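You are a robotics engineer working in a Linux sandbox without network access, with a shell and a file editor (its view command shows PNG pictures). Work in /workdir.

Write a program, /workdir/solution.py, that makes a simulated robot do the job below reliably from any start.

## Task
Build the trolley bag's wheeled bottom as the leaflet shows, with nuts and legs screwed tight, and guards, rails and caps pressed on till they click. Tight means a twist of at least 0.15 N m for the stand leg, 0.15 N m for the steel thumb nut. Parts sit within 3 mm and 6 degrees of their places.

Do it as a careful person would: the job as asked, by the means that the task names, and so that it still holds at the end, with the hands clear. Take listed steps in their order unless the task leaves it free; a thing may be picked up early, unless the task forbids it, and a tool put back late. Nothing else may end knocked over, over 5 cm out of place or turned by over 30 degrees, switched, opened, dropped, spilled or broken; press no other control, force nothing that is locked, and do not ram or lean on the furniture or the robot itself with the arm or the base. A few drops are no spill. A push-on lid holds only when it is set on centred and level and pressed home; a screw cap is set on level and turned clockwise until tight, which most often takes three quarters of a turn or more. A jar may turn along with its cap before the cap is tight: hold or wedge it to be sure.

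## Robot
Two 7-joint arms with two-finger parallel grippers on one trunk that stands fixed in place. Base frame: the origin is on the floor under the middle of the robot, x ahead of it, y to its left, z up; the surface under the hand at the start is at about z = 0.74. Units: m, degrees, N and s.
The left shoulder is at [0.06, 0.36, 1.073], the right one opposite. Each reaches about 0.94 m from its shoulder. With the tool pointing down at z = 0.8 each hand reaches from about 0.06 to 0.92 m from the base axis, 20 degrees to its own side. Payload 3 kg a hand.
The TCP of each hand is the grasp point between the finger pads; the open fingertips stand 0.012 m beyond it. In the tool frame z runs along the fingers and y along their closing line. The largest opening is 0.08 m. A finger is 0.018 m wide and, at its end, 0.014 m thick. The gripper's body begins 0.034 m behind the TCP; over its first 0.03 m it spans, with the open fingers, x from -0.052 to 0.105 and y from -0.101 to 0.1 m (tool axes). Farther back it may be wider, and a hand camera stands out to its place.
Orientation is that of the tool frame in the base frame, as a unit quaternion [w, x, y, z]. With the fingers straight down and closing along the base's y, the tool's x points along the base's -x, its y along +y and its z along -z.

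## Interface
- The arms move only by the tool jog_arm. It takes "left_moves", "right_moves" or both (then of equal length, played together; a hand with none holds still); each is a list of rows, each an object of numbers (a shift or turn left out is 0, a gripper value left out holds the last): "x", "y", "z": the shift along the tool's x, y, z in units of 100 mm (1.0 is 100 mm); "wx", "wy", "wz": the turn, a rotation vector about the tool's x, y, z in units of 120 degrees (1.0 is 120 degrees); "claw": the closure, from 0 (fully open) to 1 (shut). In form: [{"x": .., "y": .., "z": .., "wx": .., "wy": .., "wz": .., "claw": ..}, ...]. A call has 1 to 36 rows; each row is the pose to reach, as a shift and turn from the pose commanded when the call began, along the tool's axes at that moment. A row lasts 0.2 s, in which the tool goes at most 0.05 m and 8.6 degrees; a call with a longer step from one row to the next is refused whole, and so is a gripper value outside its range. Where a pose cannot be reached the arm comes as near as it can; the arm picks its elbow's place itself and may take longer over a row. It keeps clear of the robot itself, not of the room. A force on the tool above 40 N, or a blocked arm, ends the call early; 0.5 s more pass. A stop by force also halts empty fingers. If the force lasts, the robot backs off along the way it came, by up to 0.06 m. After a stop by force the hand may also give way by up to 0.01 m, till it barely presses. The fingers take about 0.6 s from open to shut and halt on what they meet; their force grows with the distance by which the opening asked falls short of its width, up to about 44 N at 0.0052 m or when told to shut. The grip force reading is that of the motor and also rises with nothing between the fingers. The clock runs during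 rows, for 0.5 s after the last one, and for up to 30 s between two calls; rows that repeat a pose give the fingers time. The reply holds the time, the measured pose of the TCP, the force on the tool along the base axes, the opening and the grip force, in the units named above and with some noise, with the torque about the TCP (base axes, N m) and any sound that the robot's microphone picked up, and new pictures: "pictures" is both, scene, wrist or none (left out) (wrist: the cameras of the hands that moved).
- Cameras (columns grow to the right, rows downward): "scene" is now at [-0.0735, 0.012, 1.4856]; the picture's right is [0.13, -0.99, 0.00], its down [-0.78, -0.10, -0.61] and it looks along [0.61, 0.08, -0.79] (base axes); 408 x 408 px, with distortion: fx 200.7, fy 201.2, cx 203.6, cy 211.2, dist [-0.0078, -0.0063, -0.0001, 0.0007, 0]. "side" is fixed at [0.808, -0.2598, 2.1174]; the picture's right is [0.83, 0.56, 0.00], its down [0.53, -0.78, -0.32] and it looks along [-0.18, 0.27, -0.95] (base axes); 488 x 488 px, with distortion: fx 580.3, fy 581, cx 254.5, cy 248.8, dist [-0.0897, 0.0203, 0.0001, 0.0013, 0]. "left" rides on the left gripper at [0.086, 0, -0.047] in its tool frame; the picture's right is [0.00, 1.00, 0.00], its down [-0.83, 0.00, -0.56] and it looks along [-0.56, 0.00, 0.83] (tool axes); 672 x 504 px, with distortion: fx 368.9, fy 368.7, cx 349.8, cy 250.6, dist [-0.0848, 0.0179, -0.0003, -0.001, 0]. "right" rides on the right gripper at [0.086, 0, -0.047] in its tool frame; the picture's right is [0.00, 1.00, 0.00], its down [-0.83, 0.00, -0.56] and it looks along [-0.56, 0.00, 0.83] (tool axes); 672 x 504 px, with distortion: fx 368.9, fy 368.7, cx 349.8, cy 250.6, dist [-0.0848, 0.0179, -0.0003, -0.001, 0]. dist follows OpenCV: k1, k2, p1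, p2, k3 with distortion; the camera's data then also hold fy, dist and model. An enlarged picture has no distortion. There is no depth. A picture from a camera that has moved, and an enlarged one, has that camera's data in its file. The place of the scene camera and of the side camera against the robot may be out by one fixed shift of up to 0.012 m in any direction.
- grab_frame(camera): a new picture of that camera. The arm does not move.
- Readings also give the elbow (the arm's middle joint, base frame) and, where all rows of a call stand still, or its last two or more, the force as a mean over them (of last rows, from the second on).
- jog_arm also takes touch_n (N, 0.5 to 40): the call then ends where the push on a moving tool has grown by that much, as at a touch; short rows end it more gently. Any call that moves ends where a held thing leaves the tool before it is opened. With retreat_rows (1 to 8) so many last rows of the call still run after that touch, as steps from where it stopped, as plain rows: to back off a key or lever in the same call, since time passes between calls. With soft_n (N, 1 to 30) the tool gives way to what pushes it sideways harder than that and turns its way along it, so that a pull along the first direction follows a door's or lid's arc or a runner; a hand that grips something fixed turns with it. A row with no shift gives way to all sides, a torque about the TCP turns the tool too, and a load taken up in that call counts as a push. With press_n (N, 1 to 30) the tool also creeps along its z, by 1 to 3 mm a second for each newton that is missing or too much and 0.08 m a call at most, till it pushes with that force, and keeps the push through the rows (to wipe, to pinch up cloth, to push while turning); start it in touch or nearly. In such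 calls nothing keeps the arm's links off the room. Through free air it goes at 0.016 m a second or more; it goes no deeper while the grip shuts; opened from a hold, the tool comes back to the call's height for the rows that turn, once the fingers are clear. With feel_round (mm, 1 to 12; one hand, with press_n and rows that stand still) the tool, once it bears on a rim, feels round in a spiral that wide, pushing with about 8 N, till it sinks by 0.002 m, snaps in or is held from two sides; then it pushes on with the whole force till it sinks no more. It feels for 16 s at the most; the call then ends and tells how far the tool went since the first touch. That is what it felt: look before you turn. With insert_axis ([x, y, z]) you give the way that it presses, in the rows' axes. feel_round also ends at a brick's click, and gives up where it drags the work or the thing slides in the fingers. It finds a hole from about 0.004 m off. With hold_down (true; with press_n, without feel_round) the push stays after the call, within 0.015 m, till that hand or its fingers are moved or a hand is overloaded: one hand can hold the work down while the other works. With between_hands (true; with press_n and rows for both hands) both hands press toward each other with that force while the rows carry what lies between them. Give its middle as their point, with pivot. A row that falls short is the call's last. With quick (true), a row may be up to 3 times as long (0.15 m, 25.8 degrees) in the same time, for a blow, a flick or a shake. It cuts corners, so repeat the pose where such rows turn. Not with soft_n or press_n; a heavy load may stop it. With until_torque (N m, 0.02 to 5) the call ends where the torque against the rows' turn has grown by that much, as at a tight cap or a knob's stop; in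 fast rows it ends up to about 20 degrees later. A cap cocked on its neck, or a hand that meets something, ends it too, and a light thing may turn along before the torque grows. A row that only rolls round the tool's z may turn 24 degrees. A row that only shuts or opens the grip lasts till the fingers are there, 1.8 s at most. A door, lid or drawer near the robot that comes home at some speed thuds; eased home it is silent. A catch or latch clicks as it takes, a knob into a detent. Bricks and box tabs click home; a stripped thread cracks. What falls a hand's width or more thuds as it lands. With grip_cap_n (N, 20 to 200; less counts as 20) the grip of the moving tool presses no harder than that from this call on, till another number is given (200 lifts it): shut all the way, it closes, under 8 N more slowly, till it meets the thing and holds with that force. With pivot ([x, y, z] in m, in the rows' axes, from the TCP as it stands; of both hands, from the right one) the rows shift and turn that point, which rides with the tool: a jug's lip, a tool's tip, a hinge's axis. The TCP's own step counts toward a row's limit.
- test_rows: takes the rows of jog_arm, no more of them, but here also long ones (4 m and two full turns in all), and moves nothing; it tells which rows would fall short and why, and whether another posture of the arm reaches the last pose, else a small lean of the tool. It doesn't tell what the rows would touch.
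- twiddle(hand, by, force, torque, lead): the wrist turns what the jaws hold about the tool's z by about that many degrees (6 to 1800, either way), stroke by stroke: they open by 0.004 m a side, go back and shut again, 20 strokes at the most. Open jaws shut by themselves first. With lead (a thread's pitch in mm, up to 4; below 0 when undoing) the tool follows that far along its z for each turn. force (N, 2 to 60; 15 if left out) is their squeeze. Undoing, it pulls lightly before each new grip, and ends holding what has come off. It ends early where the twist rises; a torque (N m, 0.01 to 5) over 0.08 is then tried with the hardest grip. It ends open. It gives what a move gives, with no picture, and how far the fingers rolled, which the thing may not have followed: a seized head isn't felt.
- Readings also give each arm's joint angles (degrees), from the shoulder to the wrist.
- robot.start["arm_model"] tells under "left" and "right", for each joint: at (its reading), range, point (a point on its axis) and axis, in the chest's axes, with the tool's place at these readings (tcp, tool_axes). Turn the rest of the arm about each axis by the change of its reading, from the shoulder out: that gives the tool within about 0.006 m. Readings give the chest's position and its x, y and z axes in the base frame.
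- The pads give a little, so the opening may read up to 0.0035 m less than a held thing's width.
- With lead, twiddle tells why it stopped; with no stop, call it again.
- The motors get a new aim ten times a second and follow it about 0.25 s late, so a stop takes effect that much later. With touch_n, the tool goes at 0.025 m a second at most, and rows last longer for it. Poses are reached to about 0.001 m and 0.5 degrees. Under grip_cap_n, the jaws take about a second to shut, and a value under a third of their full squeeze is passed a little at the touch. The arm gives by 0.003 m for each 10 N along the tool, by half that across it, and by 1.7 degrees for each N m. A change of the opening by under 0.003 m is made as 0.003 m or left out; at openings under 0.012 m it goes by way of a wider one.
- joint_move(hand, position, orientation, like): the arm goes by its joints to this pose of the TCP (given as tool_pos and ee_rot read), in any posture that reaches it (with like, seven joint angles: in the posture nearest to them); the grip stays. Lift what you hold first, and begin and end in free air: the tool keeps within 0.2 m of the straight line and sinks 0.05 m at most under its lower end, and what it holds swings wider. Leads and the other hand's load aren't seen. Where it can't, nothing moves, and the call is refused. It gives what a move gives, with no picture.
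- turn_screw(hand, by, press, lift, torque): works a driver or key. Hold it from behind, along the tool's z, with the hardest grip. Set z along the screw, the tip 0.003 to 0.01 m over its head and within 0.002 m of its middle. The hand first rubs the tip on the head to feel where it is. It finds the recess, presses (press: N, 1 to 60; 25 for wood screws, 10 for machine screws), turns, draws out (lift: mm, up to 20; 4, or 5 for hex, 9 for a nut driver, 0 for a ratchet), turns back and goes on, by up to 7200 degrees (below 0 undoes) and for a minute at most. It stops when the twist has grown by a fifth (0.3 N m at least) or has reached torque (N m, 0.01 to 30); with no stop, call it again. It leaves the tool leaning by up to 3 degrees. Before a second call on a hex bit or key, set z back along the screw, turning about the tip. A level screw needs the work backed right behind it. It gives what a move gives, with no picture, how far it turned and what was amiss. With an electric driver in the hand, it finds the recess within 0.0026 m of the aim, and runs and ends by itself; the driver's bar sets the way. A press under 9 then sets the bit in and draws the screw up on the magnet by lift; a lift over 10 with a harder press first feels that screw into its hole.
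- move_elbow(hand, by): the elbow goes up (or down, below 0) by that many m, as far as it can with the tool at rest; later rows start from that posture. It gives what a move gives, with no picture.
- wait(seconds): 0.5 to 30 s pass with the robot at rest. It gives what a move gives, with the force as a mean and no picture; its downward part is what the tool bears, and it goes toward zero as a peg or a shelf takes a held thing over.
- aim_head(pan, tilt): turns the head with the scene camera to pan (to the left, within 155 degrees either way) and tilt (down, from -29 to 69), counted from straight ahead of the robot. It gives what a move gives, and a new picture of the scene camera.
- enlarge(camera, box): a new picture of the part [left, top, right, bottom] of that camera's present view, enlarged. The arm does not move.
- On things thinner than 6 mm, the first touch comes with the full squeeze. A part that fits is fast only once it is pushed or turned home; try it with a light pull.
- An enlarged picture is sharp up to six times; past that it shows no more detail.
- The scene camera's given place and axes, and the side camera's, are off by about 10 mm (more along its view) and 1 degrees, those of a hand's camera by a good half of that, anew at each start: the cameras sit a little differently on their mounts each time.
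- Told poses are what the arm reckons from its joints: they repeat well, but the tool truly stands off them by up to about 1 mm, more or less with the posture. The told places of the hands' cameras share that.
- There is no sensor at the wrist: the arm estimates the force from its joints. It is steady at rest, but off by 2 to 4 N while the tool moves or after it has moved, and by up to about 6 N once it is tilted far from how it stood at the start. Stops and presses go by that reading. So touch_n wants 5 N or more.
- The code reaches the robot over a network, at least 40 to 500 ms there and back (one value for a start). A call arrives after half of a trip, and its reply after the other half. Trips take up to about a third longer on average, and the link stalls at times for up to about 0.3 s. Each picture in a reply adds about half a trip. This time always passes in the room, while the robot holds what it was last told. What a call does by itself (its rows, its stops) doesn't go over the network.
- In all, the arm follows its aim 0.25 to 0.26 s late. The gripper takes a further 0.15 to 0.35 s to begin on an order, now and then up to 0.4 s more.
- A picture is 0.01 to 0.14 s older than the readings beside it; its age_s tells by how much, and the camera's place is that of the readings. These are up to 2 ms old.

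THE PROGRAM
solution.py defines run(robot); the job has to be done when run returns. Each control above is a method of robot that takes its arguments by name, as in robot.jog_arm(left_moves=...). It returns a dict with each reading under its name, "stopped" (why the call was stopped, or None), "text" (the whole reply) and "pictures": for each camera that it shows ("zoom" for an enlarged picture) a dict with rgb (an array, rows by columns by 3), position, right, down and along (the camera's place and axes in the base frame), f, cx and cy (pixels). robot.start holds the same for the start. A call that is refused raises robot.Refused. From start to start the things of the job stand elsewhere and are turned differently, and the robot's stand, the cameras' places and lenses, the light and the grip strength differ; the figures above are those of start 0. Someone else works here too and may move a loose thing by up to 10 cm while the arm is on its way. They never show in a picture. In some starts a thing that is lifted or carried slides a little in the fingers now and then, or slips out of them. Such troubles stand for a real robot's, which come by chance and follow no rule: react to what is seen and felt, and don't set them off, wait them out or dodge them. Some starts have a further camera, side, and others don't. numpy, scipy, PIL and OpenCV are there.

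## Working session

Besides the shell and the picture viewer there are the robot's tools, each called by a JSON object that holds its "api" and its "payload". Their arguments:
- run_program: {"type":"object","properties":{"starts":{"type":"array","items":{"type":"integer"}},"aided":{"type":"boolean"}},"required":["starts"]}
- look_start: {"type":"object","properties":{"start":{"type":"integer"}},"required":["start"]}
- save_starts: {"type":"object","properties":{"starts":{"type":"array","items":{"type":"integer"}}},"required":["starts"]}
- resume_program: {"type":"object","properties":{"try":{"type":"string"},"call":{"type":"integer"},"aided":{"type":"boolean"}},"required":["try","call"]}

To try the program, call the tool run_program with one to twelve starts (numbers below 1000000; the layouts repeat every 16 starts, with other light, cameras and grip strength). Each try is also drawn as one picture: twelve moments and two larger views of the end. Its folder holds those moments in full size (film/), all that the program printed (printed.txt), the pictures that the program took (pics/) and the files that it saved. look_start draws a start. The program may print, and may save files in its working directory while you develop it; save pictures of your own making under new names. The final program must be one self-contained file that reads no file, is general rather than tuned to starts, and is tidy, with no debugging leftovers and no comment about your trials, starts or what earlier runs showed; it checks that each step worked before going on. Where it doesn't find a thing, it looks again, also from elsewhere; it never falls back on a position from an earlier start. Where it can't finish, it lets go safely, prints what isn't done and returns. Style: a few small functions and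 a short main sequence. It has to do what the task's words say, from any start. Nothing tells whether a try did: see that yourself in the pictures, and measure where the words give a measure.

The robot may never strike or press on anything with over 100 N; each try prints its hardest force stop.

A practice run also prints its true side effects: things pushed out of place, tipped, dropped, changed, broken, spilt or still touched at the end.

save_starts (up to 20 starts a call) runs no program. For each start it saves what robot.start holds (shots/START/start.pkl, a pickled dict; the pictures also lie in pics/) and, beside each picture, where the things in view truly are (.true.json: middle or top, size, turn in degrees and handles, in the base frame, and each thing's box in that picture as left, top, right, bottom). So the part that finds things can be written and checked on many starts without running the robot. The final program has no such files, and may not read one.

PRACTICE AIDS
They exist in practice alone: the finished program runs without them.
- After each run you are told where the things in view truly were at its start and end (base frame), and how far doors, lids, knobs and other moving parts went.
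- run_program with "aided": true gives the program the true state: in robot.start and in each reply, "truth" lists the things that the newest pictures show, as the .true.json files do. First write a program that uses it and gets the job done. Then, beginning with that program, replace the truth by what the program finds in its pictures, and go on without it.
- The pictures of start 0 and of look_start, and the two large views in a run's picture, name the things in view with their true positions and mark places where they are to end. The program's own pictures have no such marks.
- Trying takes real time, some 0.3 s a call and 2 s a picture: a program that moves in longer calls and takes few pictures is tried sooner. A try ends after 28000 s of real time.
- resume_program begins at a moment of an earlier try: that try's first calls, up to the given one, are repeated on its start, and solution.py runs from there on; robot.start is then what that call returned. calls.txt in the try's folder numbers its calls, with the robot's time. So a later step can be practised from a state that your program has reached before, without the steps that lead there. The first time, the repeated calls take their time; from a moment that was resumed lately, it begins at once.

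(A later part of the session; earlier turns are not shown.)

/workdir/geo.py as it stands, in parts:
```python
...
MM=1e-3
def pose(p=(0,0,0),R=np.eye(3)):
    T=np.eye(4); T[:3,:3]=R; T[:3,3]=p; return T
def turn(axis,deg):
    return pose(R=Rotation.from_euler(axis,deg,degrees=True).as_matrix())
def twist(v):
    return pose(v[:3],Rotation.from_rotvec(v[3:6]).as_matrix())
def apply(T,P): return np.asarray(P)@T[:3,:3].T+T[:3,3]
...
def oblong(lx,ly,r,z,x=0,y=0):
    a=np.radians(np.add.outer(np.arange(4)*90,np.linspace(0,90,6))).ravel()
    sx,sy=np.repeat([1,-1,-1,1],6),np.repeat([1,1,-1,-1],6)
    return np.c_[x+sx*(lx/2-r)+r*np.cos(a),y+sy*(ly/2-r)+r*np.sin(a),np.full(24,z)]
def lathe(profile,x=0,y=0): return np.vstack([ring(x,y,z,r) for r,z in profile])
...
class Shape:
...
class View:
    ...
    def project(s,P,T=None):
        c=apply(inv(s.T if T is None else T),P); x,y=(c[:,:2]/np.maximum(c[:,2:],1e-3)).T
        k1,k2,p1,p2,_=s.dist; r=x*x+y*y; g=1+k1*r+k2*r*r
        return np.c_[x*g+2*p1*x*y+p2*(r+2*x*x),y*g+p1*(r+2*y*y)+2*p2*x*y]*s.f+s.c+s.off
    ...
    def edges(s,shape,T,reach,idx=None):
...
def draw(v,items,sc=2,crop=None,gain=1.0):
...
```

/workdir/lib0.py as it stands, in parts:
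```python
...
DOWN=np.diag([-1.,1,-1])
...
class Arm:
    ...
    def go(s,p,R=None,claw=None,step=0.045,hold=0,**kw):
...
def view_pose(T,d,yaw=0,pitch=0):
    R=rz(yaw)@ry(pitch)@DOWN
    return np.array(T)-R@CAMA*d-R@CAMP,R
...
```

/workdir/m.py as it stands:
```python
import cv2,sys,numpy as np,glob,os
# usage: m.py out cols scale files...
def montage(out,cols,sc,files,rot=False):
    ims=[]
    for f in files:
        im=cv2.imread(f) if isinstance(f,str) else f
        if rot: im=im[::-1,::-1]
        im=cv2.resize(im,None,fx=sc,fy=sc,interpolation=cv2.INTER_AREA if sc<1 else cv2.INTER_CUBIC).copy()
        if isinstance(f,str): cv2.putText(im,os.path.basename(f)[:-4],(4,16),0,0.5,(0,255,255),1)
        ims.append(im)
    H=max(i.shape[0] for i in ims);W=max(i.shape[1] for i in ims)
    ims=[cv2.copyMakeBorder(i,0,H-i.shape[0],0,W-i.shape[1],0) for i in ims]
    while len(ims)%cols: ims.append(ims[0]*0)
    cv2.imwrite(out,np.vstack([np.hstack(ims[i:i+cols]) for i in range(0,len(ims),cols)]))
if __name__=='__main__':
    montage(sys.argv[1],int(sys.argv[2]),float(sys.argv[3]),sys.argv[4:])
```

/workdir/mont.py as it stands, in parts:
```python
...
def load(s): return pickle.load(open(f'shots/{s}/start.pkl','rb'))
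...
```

View /workdir/v/a.png

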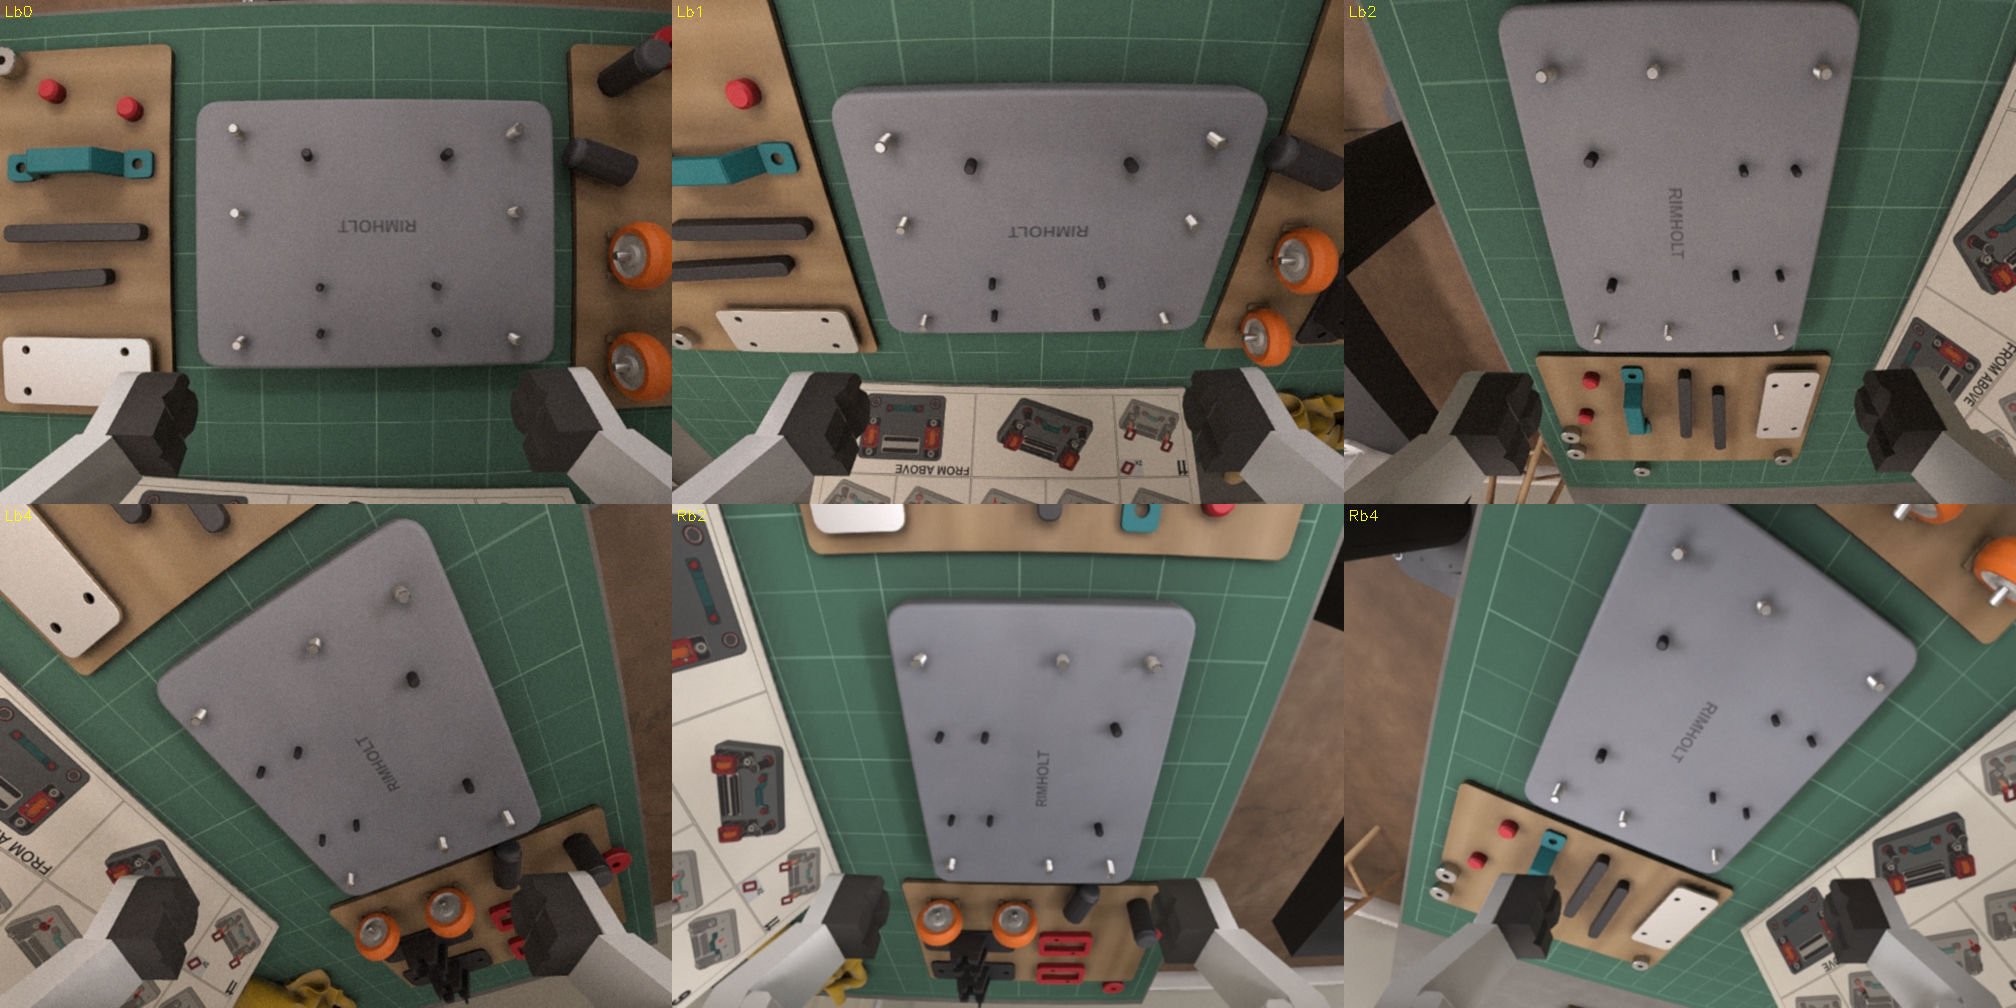

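```bash
cd /workdir; cat > pfit.py <<'E'
from geo import *
import pickle
from scipy.spatial import cKDTree
def pfit(build,par,free,views,place,reaches,verbose=True,thr=0.35):
    """build(par)->Shape ; place(par)-> sets view.T, returns list of (view,T)"""
    cache={}
    def shape(p):
        k=tuple(v for n,v in p.items() if not n.startswith('_'))
        if k not in cache: cache[k]=build(p)
        return cache[k]
    par=dict(par)
    for reach in reaches:
        sh=shape(par); obs=[]
        for v,T in place(par):
            i,q,n,g=v.edges(sh,T,reach*getattr(v,'k',1))
            ok=g>thr/getattr(v,'k',1)**.5
            obs.append((sh.pts[i[ok]],sh.dirs[i[ok]],q[ok],n[ok]))
        def res(p):
            s2=shape(p); out=[]; tr=cKDTree(np.c_[s2.pts,0.01*np.abs(s2.dirs)]) if s2 is not sh else None
            for (v,T),(P,d,q,n) in zip(place(p),obs):
                if tr is not None and len(P):
                    j=tr.query(np.c_[P,0.01*np.abs(d)])[1]; e=s2.pts[j]-P; P=P+e-s2.dirs[j]*np.sum(e*s2.dirs[j],1)[:,None]
                out.append(np.sum((v.project(apply(T,P))-q)*n,1)/getattr(v,'k',1))
            return np.concatenate(out)
        r0=res(par); J=np.array([(res({**par,k:par[k]+0.02})-r0)/0.02 for k in free]).T
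        x=np.zeros(len(free))
        for it in range(8):
            r=r0+J@x; w=1/(1+(r/(max(reach/4,0.3)))**2)**2
            H=J.T@(J*w[:,None])+np.eye(len(free))*0.05
            x=np.linalg.solve(H,-J.T@(w*r0))
        for k,d in zip(free,x): par[k]+=d
        r=r0+J@x
    if verbose:
        print('n',len(r),'med',np.median(abs(r)).round(3),'inl',np.mean(abs(r)<0.7).round(2))
        print(' '.join(f'{k}={par[k]:.2f}' for k in free))
    place(par)
    return par,shape(par)
def six(p,n): return twist(np.array([p[f'_{n}{i}'] for i in range(6)])*[MM,MM,MM,np.pi/180,np.pi/180,np.pi/180])
E
cat > cal1.py <<'E'
from pfit import *
from m import montage
D='runs/003_start0/'
V=lambda n: View(pickle.load(open(D+n+'.pkl','rb')))
names=[f'{a}b{i}' for a in 'RL' for i in range(6)]
vs=[V(n) for n in names]
def build(p):
    so=[np.vstack([oblong(p['lx'],p['ly'],p['r'],-p['h']),oblong(p['lx'],p['ly'],p['r'],-p['c']),oblong(p['lx']-2*p['c']*.3,p['ly']-2*p['c']*.3,p['r'],-p['c']*.3),oblong(p['lx']-2*p['c'],p['ly']-2*p['c'],p['r']-p['c'],0)])]
    def pin(x,y,r,h,c): return lathe([(r,0),(r,h-c*1.5),(r-c,h)],x,y)
    for s in (-1,1):
        so+=[pin(p['x1'],s*p['y1'],p['rs'],p['h1'],1),pin(p['x2'],s*p['y2'],p['rs'],p['h2'],1),pin(p['x3'],s*p['y2'],p['rs'],p['h2'],1),
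             pin(p['x4'],s*p['y4'],p['r4'],p['h4'],1),pin(p['x5'],s*p['y5'],p['r5'],p['h5'],1),pin(p['x6'],s*p['y5'],p['r5'],p['h5'],1)]
    return Shape(so)
par=dict(lx=210,ly=290,r=18,h=22,c=2,x1=-77,y1=108,h1=18,x2=-15,x3=85,y2=108,h2=14,rs=4,x4=-59,y4=54,r4=4,h4=12,x5=44,x6=80,y5=45,r5=3,h5=12,_x=585,_y=120,_z=762,_a=0)
for a in 'RL':
    for i in range(6): par[f'_{a}{i}']=0
def place(p):
    T=pose(np.array([p['_x'],p['_y'],p['_z']])*MM)@turn('z',p['_a'])
    for n,v in zip(names,vs): v.T=v.told@six(p,n[0])
    return [(v,T) for v in vs]
if __name__=='__main__':
    pf=[k for k in par if k[0]=='_']
    par,sh=pfit(build,par,pf,vs,place,[14,12,10,8,6,6,4,4])
    par,sh=pfit(build,par,[k for k in par if k not in('c','x5')],vs,place,[4,3,3,2,2,2,1.5,1.5])
    par,sh=pfit(build,par,[k for k in par if k not in('c',)],vs,place,[2,2,1.5,1.5])
    pickle.dump(par,open('cal1.pkl','wb'))
    montage('v/a.png',2,1,[draw(v,[(sh,T)],2,30) for v,T in [place(par)[i] for i in (1,2,7,10)]])
E
time python3 cal1.py
```

```text
n 12861 med 0.747 inl 0.48
_x=577.61 _y=119.64 _z=766.72 _a=0.47 _R0=-0.21 _R1=-2.20 _R2=-4.02 _R3=0.13 _R4=-0.15 _R5=-1.03 _L0=-2.24 _L1=3.81 _L2=9.66 _L3=0.08 _L4=0.27 _L5=0.06
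n 10833 med 0.294 inl 0.75
lx=215.13 ly=295.03 r=17.81 h=22.62 x1=-77.51 y1=109.86 h1=19.81 x2=-13.53 x3=88.54 y2=109.92 h2=15.46 rs=4.07 x4=-59.27 y4=55.02 r4=3.77 h4=14.66 x6=81.42 y5=45.78 r5=2.74 h5=13.63 _x=577.75 _y=120.18 _z=766.74 _a=0.06 _R0=1.95 _R1=-1.00 _R2=-10.94 _R3=0.25 _R4=-0.57 _R5=-0.73 _L0=-0.59 _L1=4.58 _L2=3.57 _L3=0.13 _L4=-0.00 _L5=0.38
n 10927 med 0.27 inl 0.77
lx=217.45 ly=298.50 r=17.86 h=23.30 x1=-78.36 y1=111.25 h1=19.85 x2=-13.51 x3=89.79 y2=111.32 h2=15.39 rs=4.11 x4=-59.90 y4=55.70 r4=3.83 h4=14.67 x5=45.43 x6=82.60 y5=46.39 r5=2.79 h5=13.35 _x=577.57 _y=120.46 _z=767.05 _a=-0.13 _R0=2.66 _R1=-1.04 _R2=-14.70 _R3=0.23 _R4=-0.67 _R5=-0.57 _L0=-0.47 _L1=4.78 _L2=-0.21 _L3=0.15 _L4=-0.04 _L5=0.57
real	0m30.019s
user	0m31.083s
sys	0m0.291s
```

View /workdir/v/a.png

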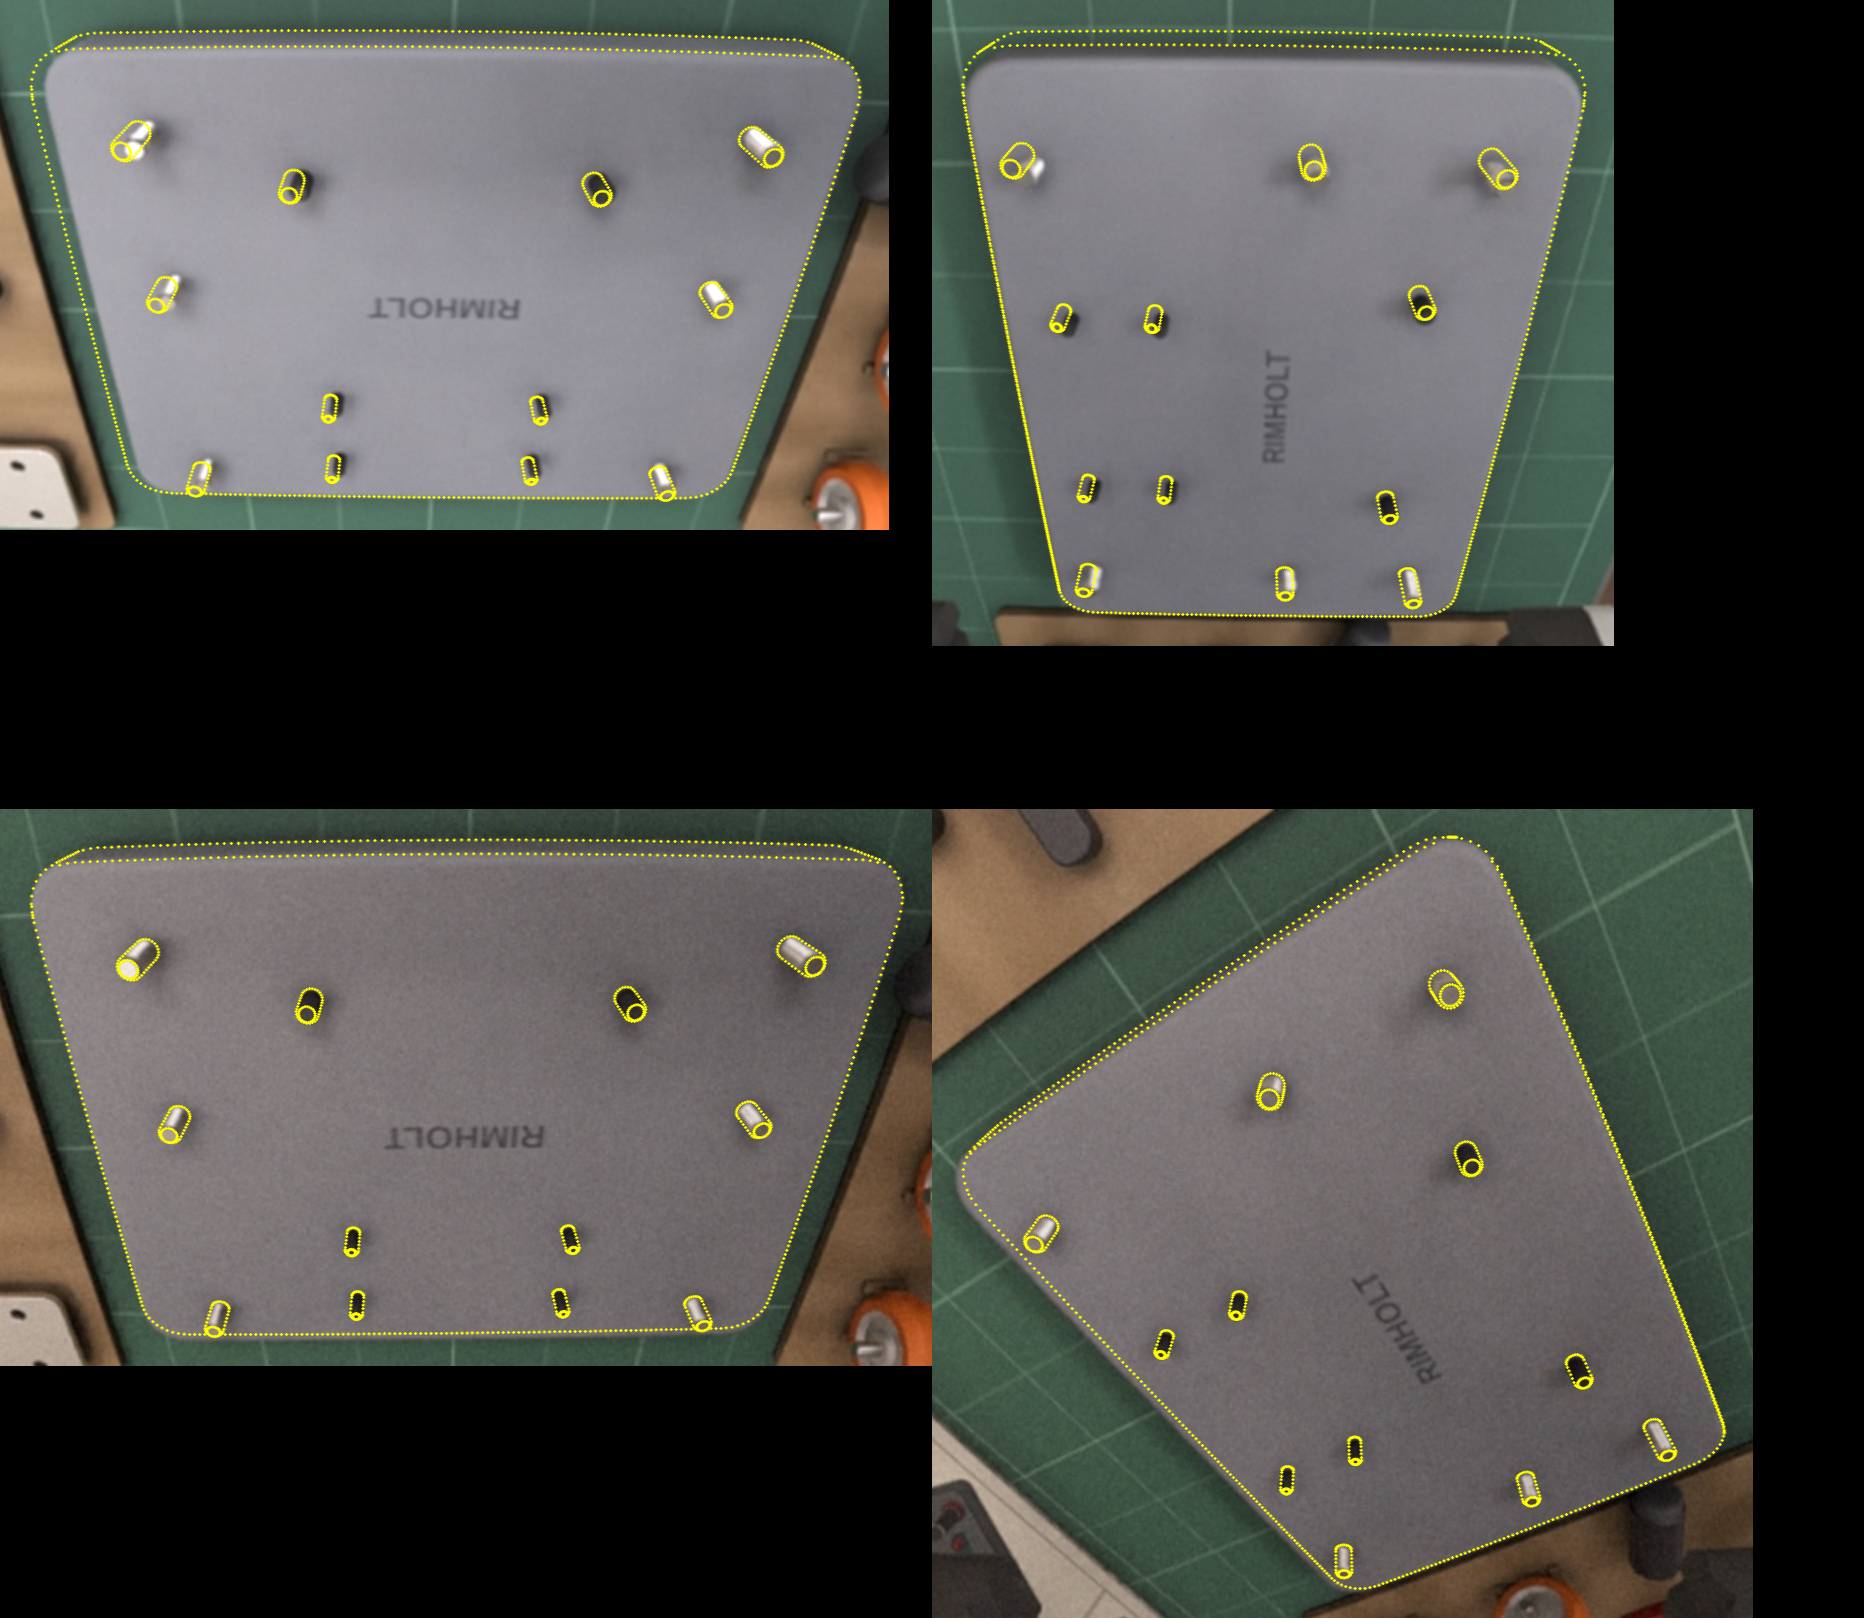

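```bash
cd /workdir; cat > cal2.py <<'E'
from cal1 import *
import cal1
old=pickle.load(open('cal1.pkl','rb'))
par.update(lx=210,ly=290,r=18,h=22,c=2,x1=-76,y1=108,h1=19,x2=-13,x3=87,y2=108,h2=15,rs=4,x4=-58,y4=54,r4=3.7,h4=14,x5=44,x6=80,y5=45,r5=2.7,h5=13,_x=578,_y=120,_z=762,_a=0)
T0=pose([.578,.12,.762])
for n in names:
    for i in range(6): par[f'_{n}{i}']=0
def place2(p,sel=None):
    out=[]
    for n,v in zip(names,vs):
        if sel and n!=sel: continue
        v.T=v.told; out.append((v,T0@six(p,n)))
    return out
for n in names:
    par,sh=pfit(build,par,[f'_{n}{i}' for i in (0,1)],vs,lambda p:place2(p,n),[20,16,12],verbose=False)
    par,sh=pfit(build,par,[f'_{n}{i}' for i in range(6)],vs,lambda p:place2(p,n),[12,10,8,6,6,4,4,3,2,2])
free=[k for k in par if k[:3] in('_Rb','_Lb')]
par,sh=pfit(build,par,free+[k for k in par if k[0]!='_' and k not in('x2','x3','y2','c')],vs,place2,[2,2,1.5])
print({k:round(v,2) for k,v in par.items() if k[0]!='_'})
obs=[inv(v.told)@T for v,T in place2(par)]
P=np.array([[x,y,0] for x in(-.08,.08) for y in(-.11,.11)])
def res(x):
    B=pose(x[:3])@turn('z',x[3]); r=[]
    for n,v,o in zip(names,vs,obs):
        f=twist(x[4:10] if n[0]=='R' else x[10:16])
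        r.append((apply(v.told@f@o,P)-apply(B,P)).ravel()*1e3)
    return np.concatenate(r)
s=least_squares(res,np.r_[.578,.12,.762,0,np.zeros(12)],loss='soft_l1',f_scale=0.3)
print(s.x[:4],(s.x[4:].reshape(2,6)*[1e3,1e3,1e3,57.3,57.3,57.3]).round(2)); print(s.fun.reshape(12,4,3).mean(1).round(2), np.abs(s.fun.reshape(12,-1)).max(1).round(2))
pickle.dump((par,s.x),open('cal2.pkl','wb'))
montage('v/a.png',2,1,[draw(v,[(sh,T)],2,30) for v,T in [place2(par)[i] for i in (1,2,7,10)]])
E
time python3 cal2.py | cut -c1-200
```

```text
n 896 med 0.143 inl 0.77
_Rb00=4.23 _Rb01=5.76 _Rb02=2.05 _Rb03=0.79 _Rb04=-0.08 _Rb05=-0.56
n 1050 med 0.562 inl 0.57
_Rb10=5.21 _Rb11=3.66 _Rb12=-0.39 _Rb13=0.92 _Rb14=-1.56 _Rb15=-0.22
n 893 med 0.38 inl 0.63
_Rb20=-2.24 _Rb21=8.70 _Rb22=3.50 _Rb23=0.06 _Rb24=-0.81 _Rb25=-0.26
n 1108 med 0.251 inl 0.82
_Rb30=-3.06 _Rb31=6.84 _Rb32=-4.67 _Rb33=0.05 _Rb34=1.03 _Rb35=-0.51
n 1054 med 0.424 inl 0.71
_Rb40=2.68 _Rb41=-3.49 _Rb42=-2.34 _Rb43=0.21 _Rb44=-0.49 _Rb45=-0.22
n 1103 med 0.324 inl 0.8
_Rb50=1.37 _Rb51=-0.92 _Rb52=-4.80 _Rb53=0.25 _Rb54=-0.15 _Rb55=-0.43
n 776 med 0.274 inl 0.71
_Lb00=0.66 _Lb01=0.34 _Lb02=13.05 _Lb03=0.06 _Lb04=-0.09 _Lb05=0.52
n 688 med 0.467 inl 0.63
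_Lb10=-7.37 _Lb11=0.80 _Lb12=-0.84 _Lb13=3.85 _Lb14=1.09 _Lb15=1.05
n 751 med 0.44 inl 0.62
_Lb20=1.47 _Lb21=8.02 _Lb22=6.19 _Lb23=0.02 _Lb24=-6.69 _Lb25=0.31
n 637 med 0.176 inl 0.77
_Lb30=-4.58 _Lb31=7.57 _Lb32=3.55 _Lb33=0.85 _Lb34=-0.64 _Lb35=0.02
n 815 med 0.6 inl 0.55
_Lb40=-5.66 _Lb41=-5.60 _Lb42=-0.50 _Lb43=2.72 _Lb44=5.06 _Lb45=0.12
n 812 med 0.427 inl 0.63
_Lb50=-5.49 _Lb51=-6.42 _Lb52=5.00 _Lb53=-0.36 _Lb54=1.50 _Lb55=0.55
n 10334 med 0.281 inl 0.76
_Rb00=4.16 _Rb01=4.88 _Rb02=-0.17 _Rb03=0.79 _Rb04=-0.26 _Rb05=-0.56 _Rb10=5.89 _Rb11=3.73 _Rb12=-0.72 _Rb13=0.91 _Rb14=-1.02 _Rb15=-0.21 _Rb20=-2.70 _Rb21=9.45 _Rb22=1.91 _Rb23=0.16 _Rb24=-1.26 _Rb25
{'lx': np.float64(211.54), 'ly': np.float64(289.54), 'r': np.float64(17.56), 'h': np.float64(22.81), 'c': 2, 'x1': np.float64(-76.07), 'y1': np.float64(108.03), 'h1': np.float64(18.77), 'x2': -13, 'x3
[0.57587377 0.12162758 0.76513008 1.65864482] [[-2.16 -2.41 -8.03  0.15  0.12 -2.2 ]
 [ 7.34  3.52  3.41 -0.34 -1.2  -1.95]]
[[-0.03  0.3   4.08]
 [ 0.11  0.38  0.61]
 [ 0.11  0.2   3.29]
 [ 0.03  0.12 -0.2 ]
 [-0.22 -0.15 -0.15]
 [-0.66  0.63 -0.62]
 [ 6.57  0.09  6.73]
 [ 1.64 -0.07 -4.16]
 [ 4.03 -0.28  3.7 ]
 [-1.85 -0.34 -2.17]
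 [-0.91 -1.74 -4.07]
 [-1.32 -2.87  0.21]] [ 5.36  2.21  6.65  0.44  0.82  1.43 10.18  8.29 10.41  4.37 12.11  3.93]
real	0m11.543s
user	0m12.010s
sys	0m0.118s
```

View /workdir/v/a.png

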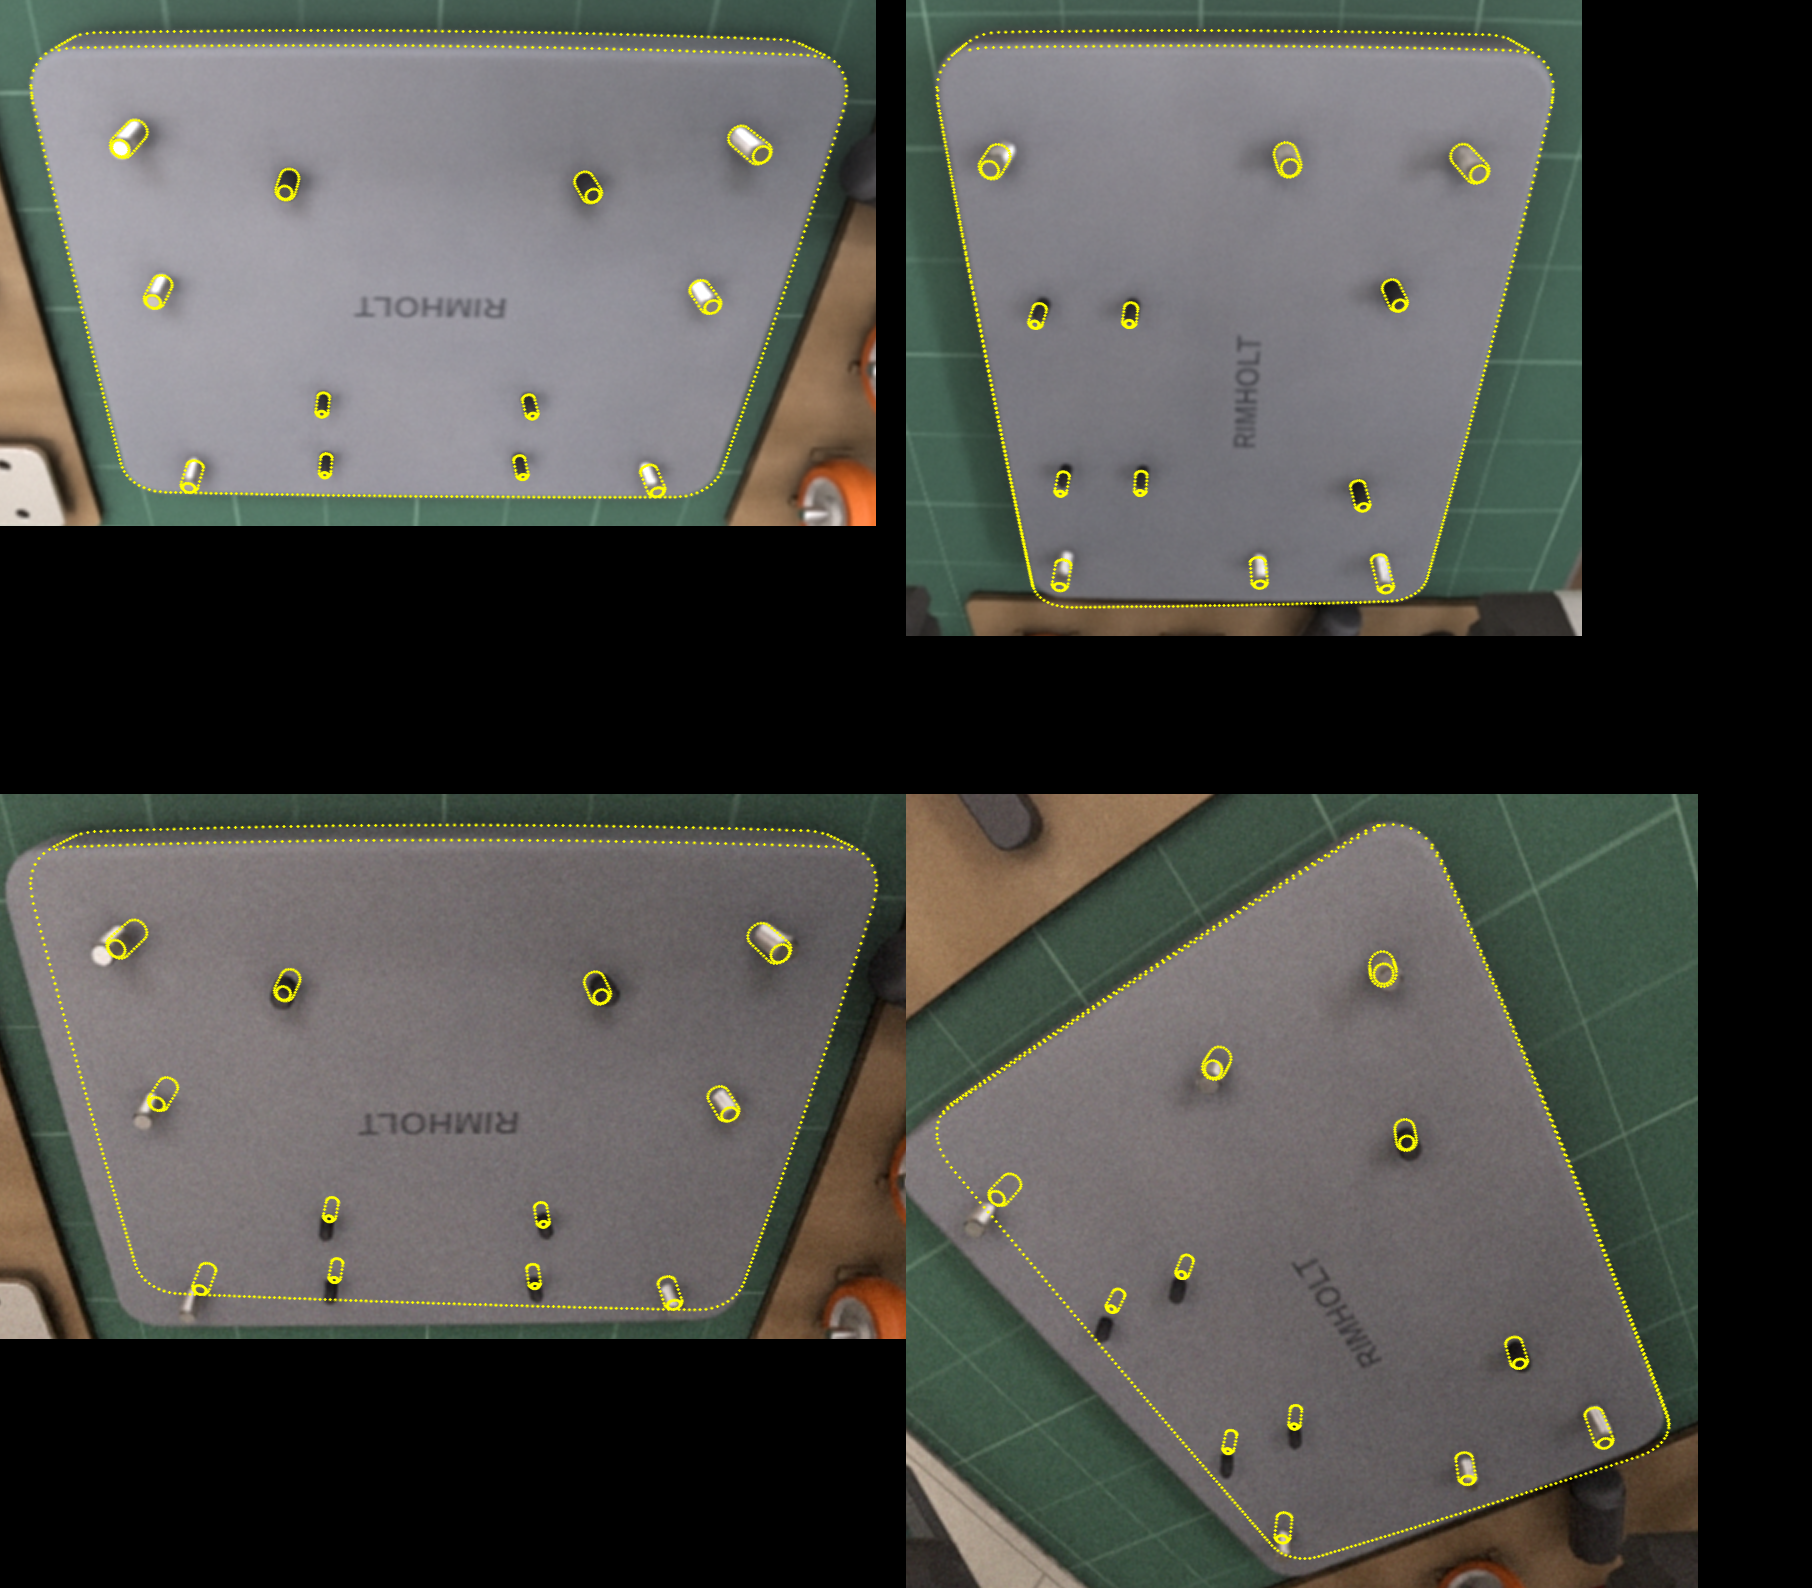

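```bash
cd /workdir; python3 - <<'E'
s=open('cal2.py').read()
a=s.index("for n in names:\n    par,sh=pfit"); b=s.index("free=[k")
s=s[:a]+'''PINS=np.array([[x,s*y,6.5] for x,y in((-58,54),(44,45),(80,45)) for s in(-1,1)])*MM
for n,v in zip(names,vs):
    g=cv2.GaussianBlur(v.rgb.astype(np.float32).mean(2),(0,0),1); bg=cv2.medianBlur(g.astype(np.uint8),31)
    _,_,st,c=cv2.connectedComponentsWithStats((g<0.6*bg).astype(np.uint8)); c=c[(st[:,4]>25)&(st[:,4]<300)]
    v.T=v.told; uv=v.project(apply(T0,PINS)); q=c[np.linalg.norm(uv[:,None]-c,axis=2).argmin(1)]
    sc=np.array([MM]*3+[np.pi/180]*3)
    s=least_squares(lambda x:np.r_[(v.project(apply(T0@twist(x*sc),PINS))-q).ravel(),x[3:5]*1.0],np.zeros(6))
    print(n,s.x.round(2),s.fun.std().round(2))
    for i in range(6): par[f'_{n}{i}']=s.x[i]
    par,sh=pfit(build,par,[f'_{n}{i}' for i in range(6)],vs,lambda p:place2(p,n),[4,4,3,3,2,2])
'''+s[b:]
s=s.replace("round(v,2) for","round(float(v),2) for")
open('cal2.py','w').write(s)
E
time python3 cal2.py | cut -c1-400
```

```text
Rb0 [ 2.93  4.13 -6.1   0.21  0.07 -0.54] 0.16
n 1061 med 0.261 inl 0.81
_Rb00=2.43 _Rb01=3.91 _Rb02=-4.54 _Rb03=0.56 _Rb04=0.37 _Rb05=-0.51
Rb1 [ 5.98  3.97 -3.07  0.38 -0.04 -0.39] 0.16
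n 988 med 0.287 inl 0.67
_Rb10=5.24 _Rb11=3.76 _Rb12=-2.39 _Rb13=0.72 _Rb14=-0.10 _Rb15=-0.26
Rb2 [-2.97 10.04 -2.73  0.11  0.69 -0.37] 0.24
n 884 med 0.272 inl 0.75
_Rb20=-3.23 _Rb21=9.89 _Rb22=-1.90 _Rb23=0.31 _Rb24=1.02 _Rb25=-0.30
Rb3 [-2.88  7.02 -6.13  0.06  0.24 -0.65] 0.15
n 1111 med 0.253 inl 0.81
_Rb30=-3.06 _Rb31=6.84 _Rb32=-4.66 _Rb33=0.04 _Rb34=1.02 _Rb35=-0.51
Rb4 [ 3.05 -2.86 -3.78 -0.11 -0.56 -0.5 ] 0.24
n 1053 med 0.414 inl 0.71
_Rb40=2.67 _Rb41=-3.48 _Rb42=-2.37 _Rb43=0.21 _Rb44=-0.45 _Rb45=-0.23
Rb5 [ 1.99 -0.42 -7.28  0.08 -0.4  -0.54] 0.22
n 1103 med 0.324 inl 0.79
_Rb50=1.38 _Rb51=-0.92 _Rb52=-4.78 _Rb53=0.24 _Rb54=-0.14 _Rb55=-0.43
Lb0 [-3.97  0.79 11.85  0.23 -0.07  0.45] 0.17
n 1107 med 0.243 inl 0.82
_Lb00=-4.44 _Lb01=0.46 _Lb02=13.53 _Lb03=0.00 _Lb04=0.24 _Lb05=0.44
Lb1 [-8.46  0.67  9.18 -0.14 -0.19  0.27] 0.13
n 994 med 0.398 inl 0.66
_Lb10=-9.06 _Lb11=0.41 _Lb12=9.91 _Lb13=-0.33 _Lb14=-0.10 _Lb15=0.35
Lb2 [ 0.56  8.29  8.9  -0.51  0.23  0.28] 0.23
n 873 med 0.253 inl 0.81
_Lb20=0.35 _Lb21=7.94 _Lb22=10.76 _Lb23=-0.13 _Lb24=0.37 _Lb25=0.36
Lb3 [ 0.39  5.33 10.98  0.21 -0.06  0.4 ] 0.15
n 1108 med 0.259 inl 0.79
_Lb30=0.03 _Lb31=4.79 _Lb32=12.75 _Lb33=-0.11 _Lb34=0.48 _Lb35=0.43
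Lb4 [-4.44 -6.72  9.69  0.08 -0.07  0.33] 0.12
n 1058 med 0.383 inl 0.75
_Lb40=-4.93 _Lb41=-6.93 _Lb42=10.70 _Lb43=0.01 _Lb44=0.01 _Lb45=0.36
Lb5 [-3.52 -4.84 11.78  0.04  0.08  0.42] 0.06
n 1096 med 0.289 inl 0.79
_Lb50=-3.83 _Lb51=-5.00 _Lb52=12.85 _Lb53=-0.13 _Lb54=0.18 _Lb55=0.47
n 12173 med 0.233 inl 0.83
_Rb00=2.77 _Rb01=3.81 _Rb02=-3.95 _Rb03=0.57 _Rb04=-0.11 _Rb05=-0.52 _Rb10=5.65 _Rb11=3.72 _Rb12=-1.68 _Rb13=0.73 _Rb14=-0.14 _Rb15=-0.25 _Rb20=-2.87 _Rb21=9.51 _Rb22=-1.52 _Rb23=0.39 _Rb24=0.68 _Rb25=-0.32 _Rb30=-2.78 _Rb31=6.69 _Rb32=-4.22 _Rb33=0.08 _Rb34=0.56 _Rb35=-0.52 _Rb40=3.06 _Rb41=-3.53 _Rb42=-1.90 _Rb43=0.25 _Rb44=-0.78 _Rb45=-0.27 _Rb50=1.72 _Rb51=-0.85 _Rb52=-4.29 _Rb53=0.31 _Rb54=-0
{'lx': 211.05, 'ly': 289.23, 'r': 17.78, 'h': 22.24, 'c': 2.0, 'x1': -76.03, 'y1': 107.87, 'h1': 18.94, 'x2': -13.0, 'x3': 87.0, 'y2': 108.0, 'h2': 14.23, 'rs': 3.97, 'x4': -58.14, 'y4': 53.96, 'r4': 3.68, 'h4': 14.02, 'x5': 43.98, 'x6': 79.98, 'y5': 45.05, 'r5': 2.69, 'h5': 12.06}
[0.57692307 0.12098307 0.76679777 0.21984116] [[-0.02 -0.93 -9.41  0.15 -0.39 -0.84]
 [-0.14  3.49  9.33  0.14  0.08  0.25]]
[[ 0.06  0.23 -0.04]
 [-0.15  0.63  0.08]
 [ 0.1   1.7   0.24]
 [ 0.06  2.25 -0.2 ]
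 [-1.17  0.15  0.19]
 [-1.29  0.47 -0.35]
 [-0.09 -0.19 -0.04]
 [ 0.09 -0.25 -0.2 ]
 [ 1.89 -0.6  -0.02]
 [ 1.94 -0.33 -0.22]
 [ 0.05 -1.49  0.35]
 [-0.13 -1.52  0.28]] [0.28 0.65 1.78 2.28 1.18 1.39 0.2  0.5  1.9  2.06 1.53 1.59]
real	0m9.298s
user	0m9.686s
sys	0m0.169s
```

```bash
cd /workdir; cat >> cal2.py <<'E'
out={}
for a in 'RL':
    def res(x):
        B=pose(x[:3])@turn('z',x[3]); r=[]
        for n,v,o in zip(names,vs,obs):
            if n[0]==a: r.append((apply(v.told@twist(x[4:10])@o,P)-apply(B,P)).ravel()*1e3)
        return np.concatenate(r)
    s=least_squares(res,np.r_[.578,.12,.762,0,np.zeros(6)])
    print(s.x[:4],(s.x[4:]*[1e3,1e3,1e3,57.3,57.3,57.3]).round(2)); print(s.fun.reshape(6,4,3).mean(1).round(2), np.abs(s.fun.reshape(6,-1)).max(1).round(2))
    out[a]=s.x
pickle.dump(out,open('cal2b.pkl','wb'))
E
python3 cal2.py | cut -c1-400 | tail -14
```

```text
[ 0.57625925  0.12236378  0.76622429 -0.05477844] [ 1.46 -1.78 -9.16  0.16 -0.5  -0.57]
[[ 0.13 -0.09  0.1 ]
 [ 0.03  0.16 -0.02]
 [ 0.01 -0.21  0.13]
 [-0.04  0.1  -0.04]
 [ 0.04 -0.23  0.07]
 [-0.17  0.27 -0.24]] [0.2  0.16 0.66 0.23 0.26 0.56]
[0.57788393 0.11975897 0.76725445 0.24923085] [-1.15  4.4   9.2   0.14  0.11  0.21]
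[[-0.16  0.14 -0.36]
 [-0.21  0.08 -0.04]
 [ 0.03 -0.06  0.14]
 [ 0.08  0.01 -0.42]
 [ 0.18 -0.14  0.5 ]
 [ 0.09 -0.03  0.18]] [0.54 0.35 0.6  0.67 0.64 0.67]
```

```bash
cd /workdir; cat lib0.py > solution.py; cat >> solution.py <<'E'
def run(robot):
    st={'last':robot.start}
    L=Arm(robot,'left',st); R=Arm(robot,'right',st)
    kp=[t for t in robot.start['truth']['things'] if t['name']=='kick plate'][0] if isinstance(robot.start['truth'],dict) else [t for t in robot.start['truth'] if t['name']=='kick plate'][0]
    B=np.array([kp['centre'][0]-0.118,kp['centre'][1]+0.256,0.75])
    def look(A,name,T,d,yaw=0):
        S=np.array([0.06,0.36 if A.side=='left' else -0.36,1.073])
        for pitch in range(30,-21,-5):
            p,Q=view_pose(T,d,yaw,pitch)
            w=p-Q[:,2]*0.207; u=w-S; u-=Q[:,2]*(u@Q[:,2]); w=w-0.088*u/np.linalg.norm(u)
            if np.linalg.norm(w-S)<0.69: break
        A.go(p,Q); r=A.go(p,Q,pictures='wrist')
        pic=r['pictures'][A.side]; pic['tool']=A.pose(); pickle.dump(pic,open(name+'.pkl','wb'))
        print(name,pitch,np.round(A.pose()[0]-p,3),end='; ')
    look(L,'L0',B+[-0.07,0.32,0],0.33)
    look(L,'L1',B+[0.1,0.32,0],0.33)
    look(R,'R0',B+[-0.07,-0.33,0],0.33)
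    look(R,'R1',B+[0.1,-0.33,0],0.33)
    if B[1]>0:
        R.go([0.45,-0.45,1.05],DOWN); look(L,'B',B,0.33)
    else:
        L.go([0.45,0.45,1.05],DOWN); look(R,'B',B,0.33)
E
```

```text
(no output)
```

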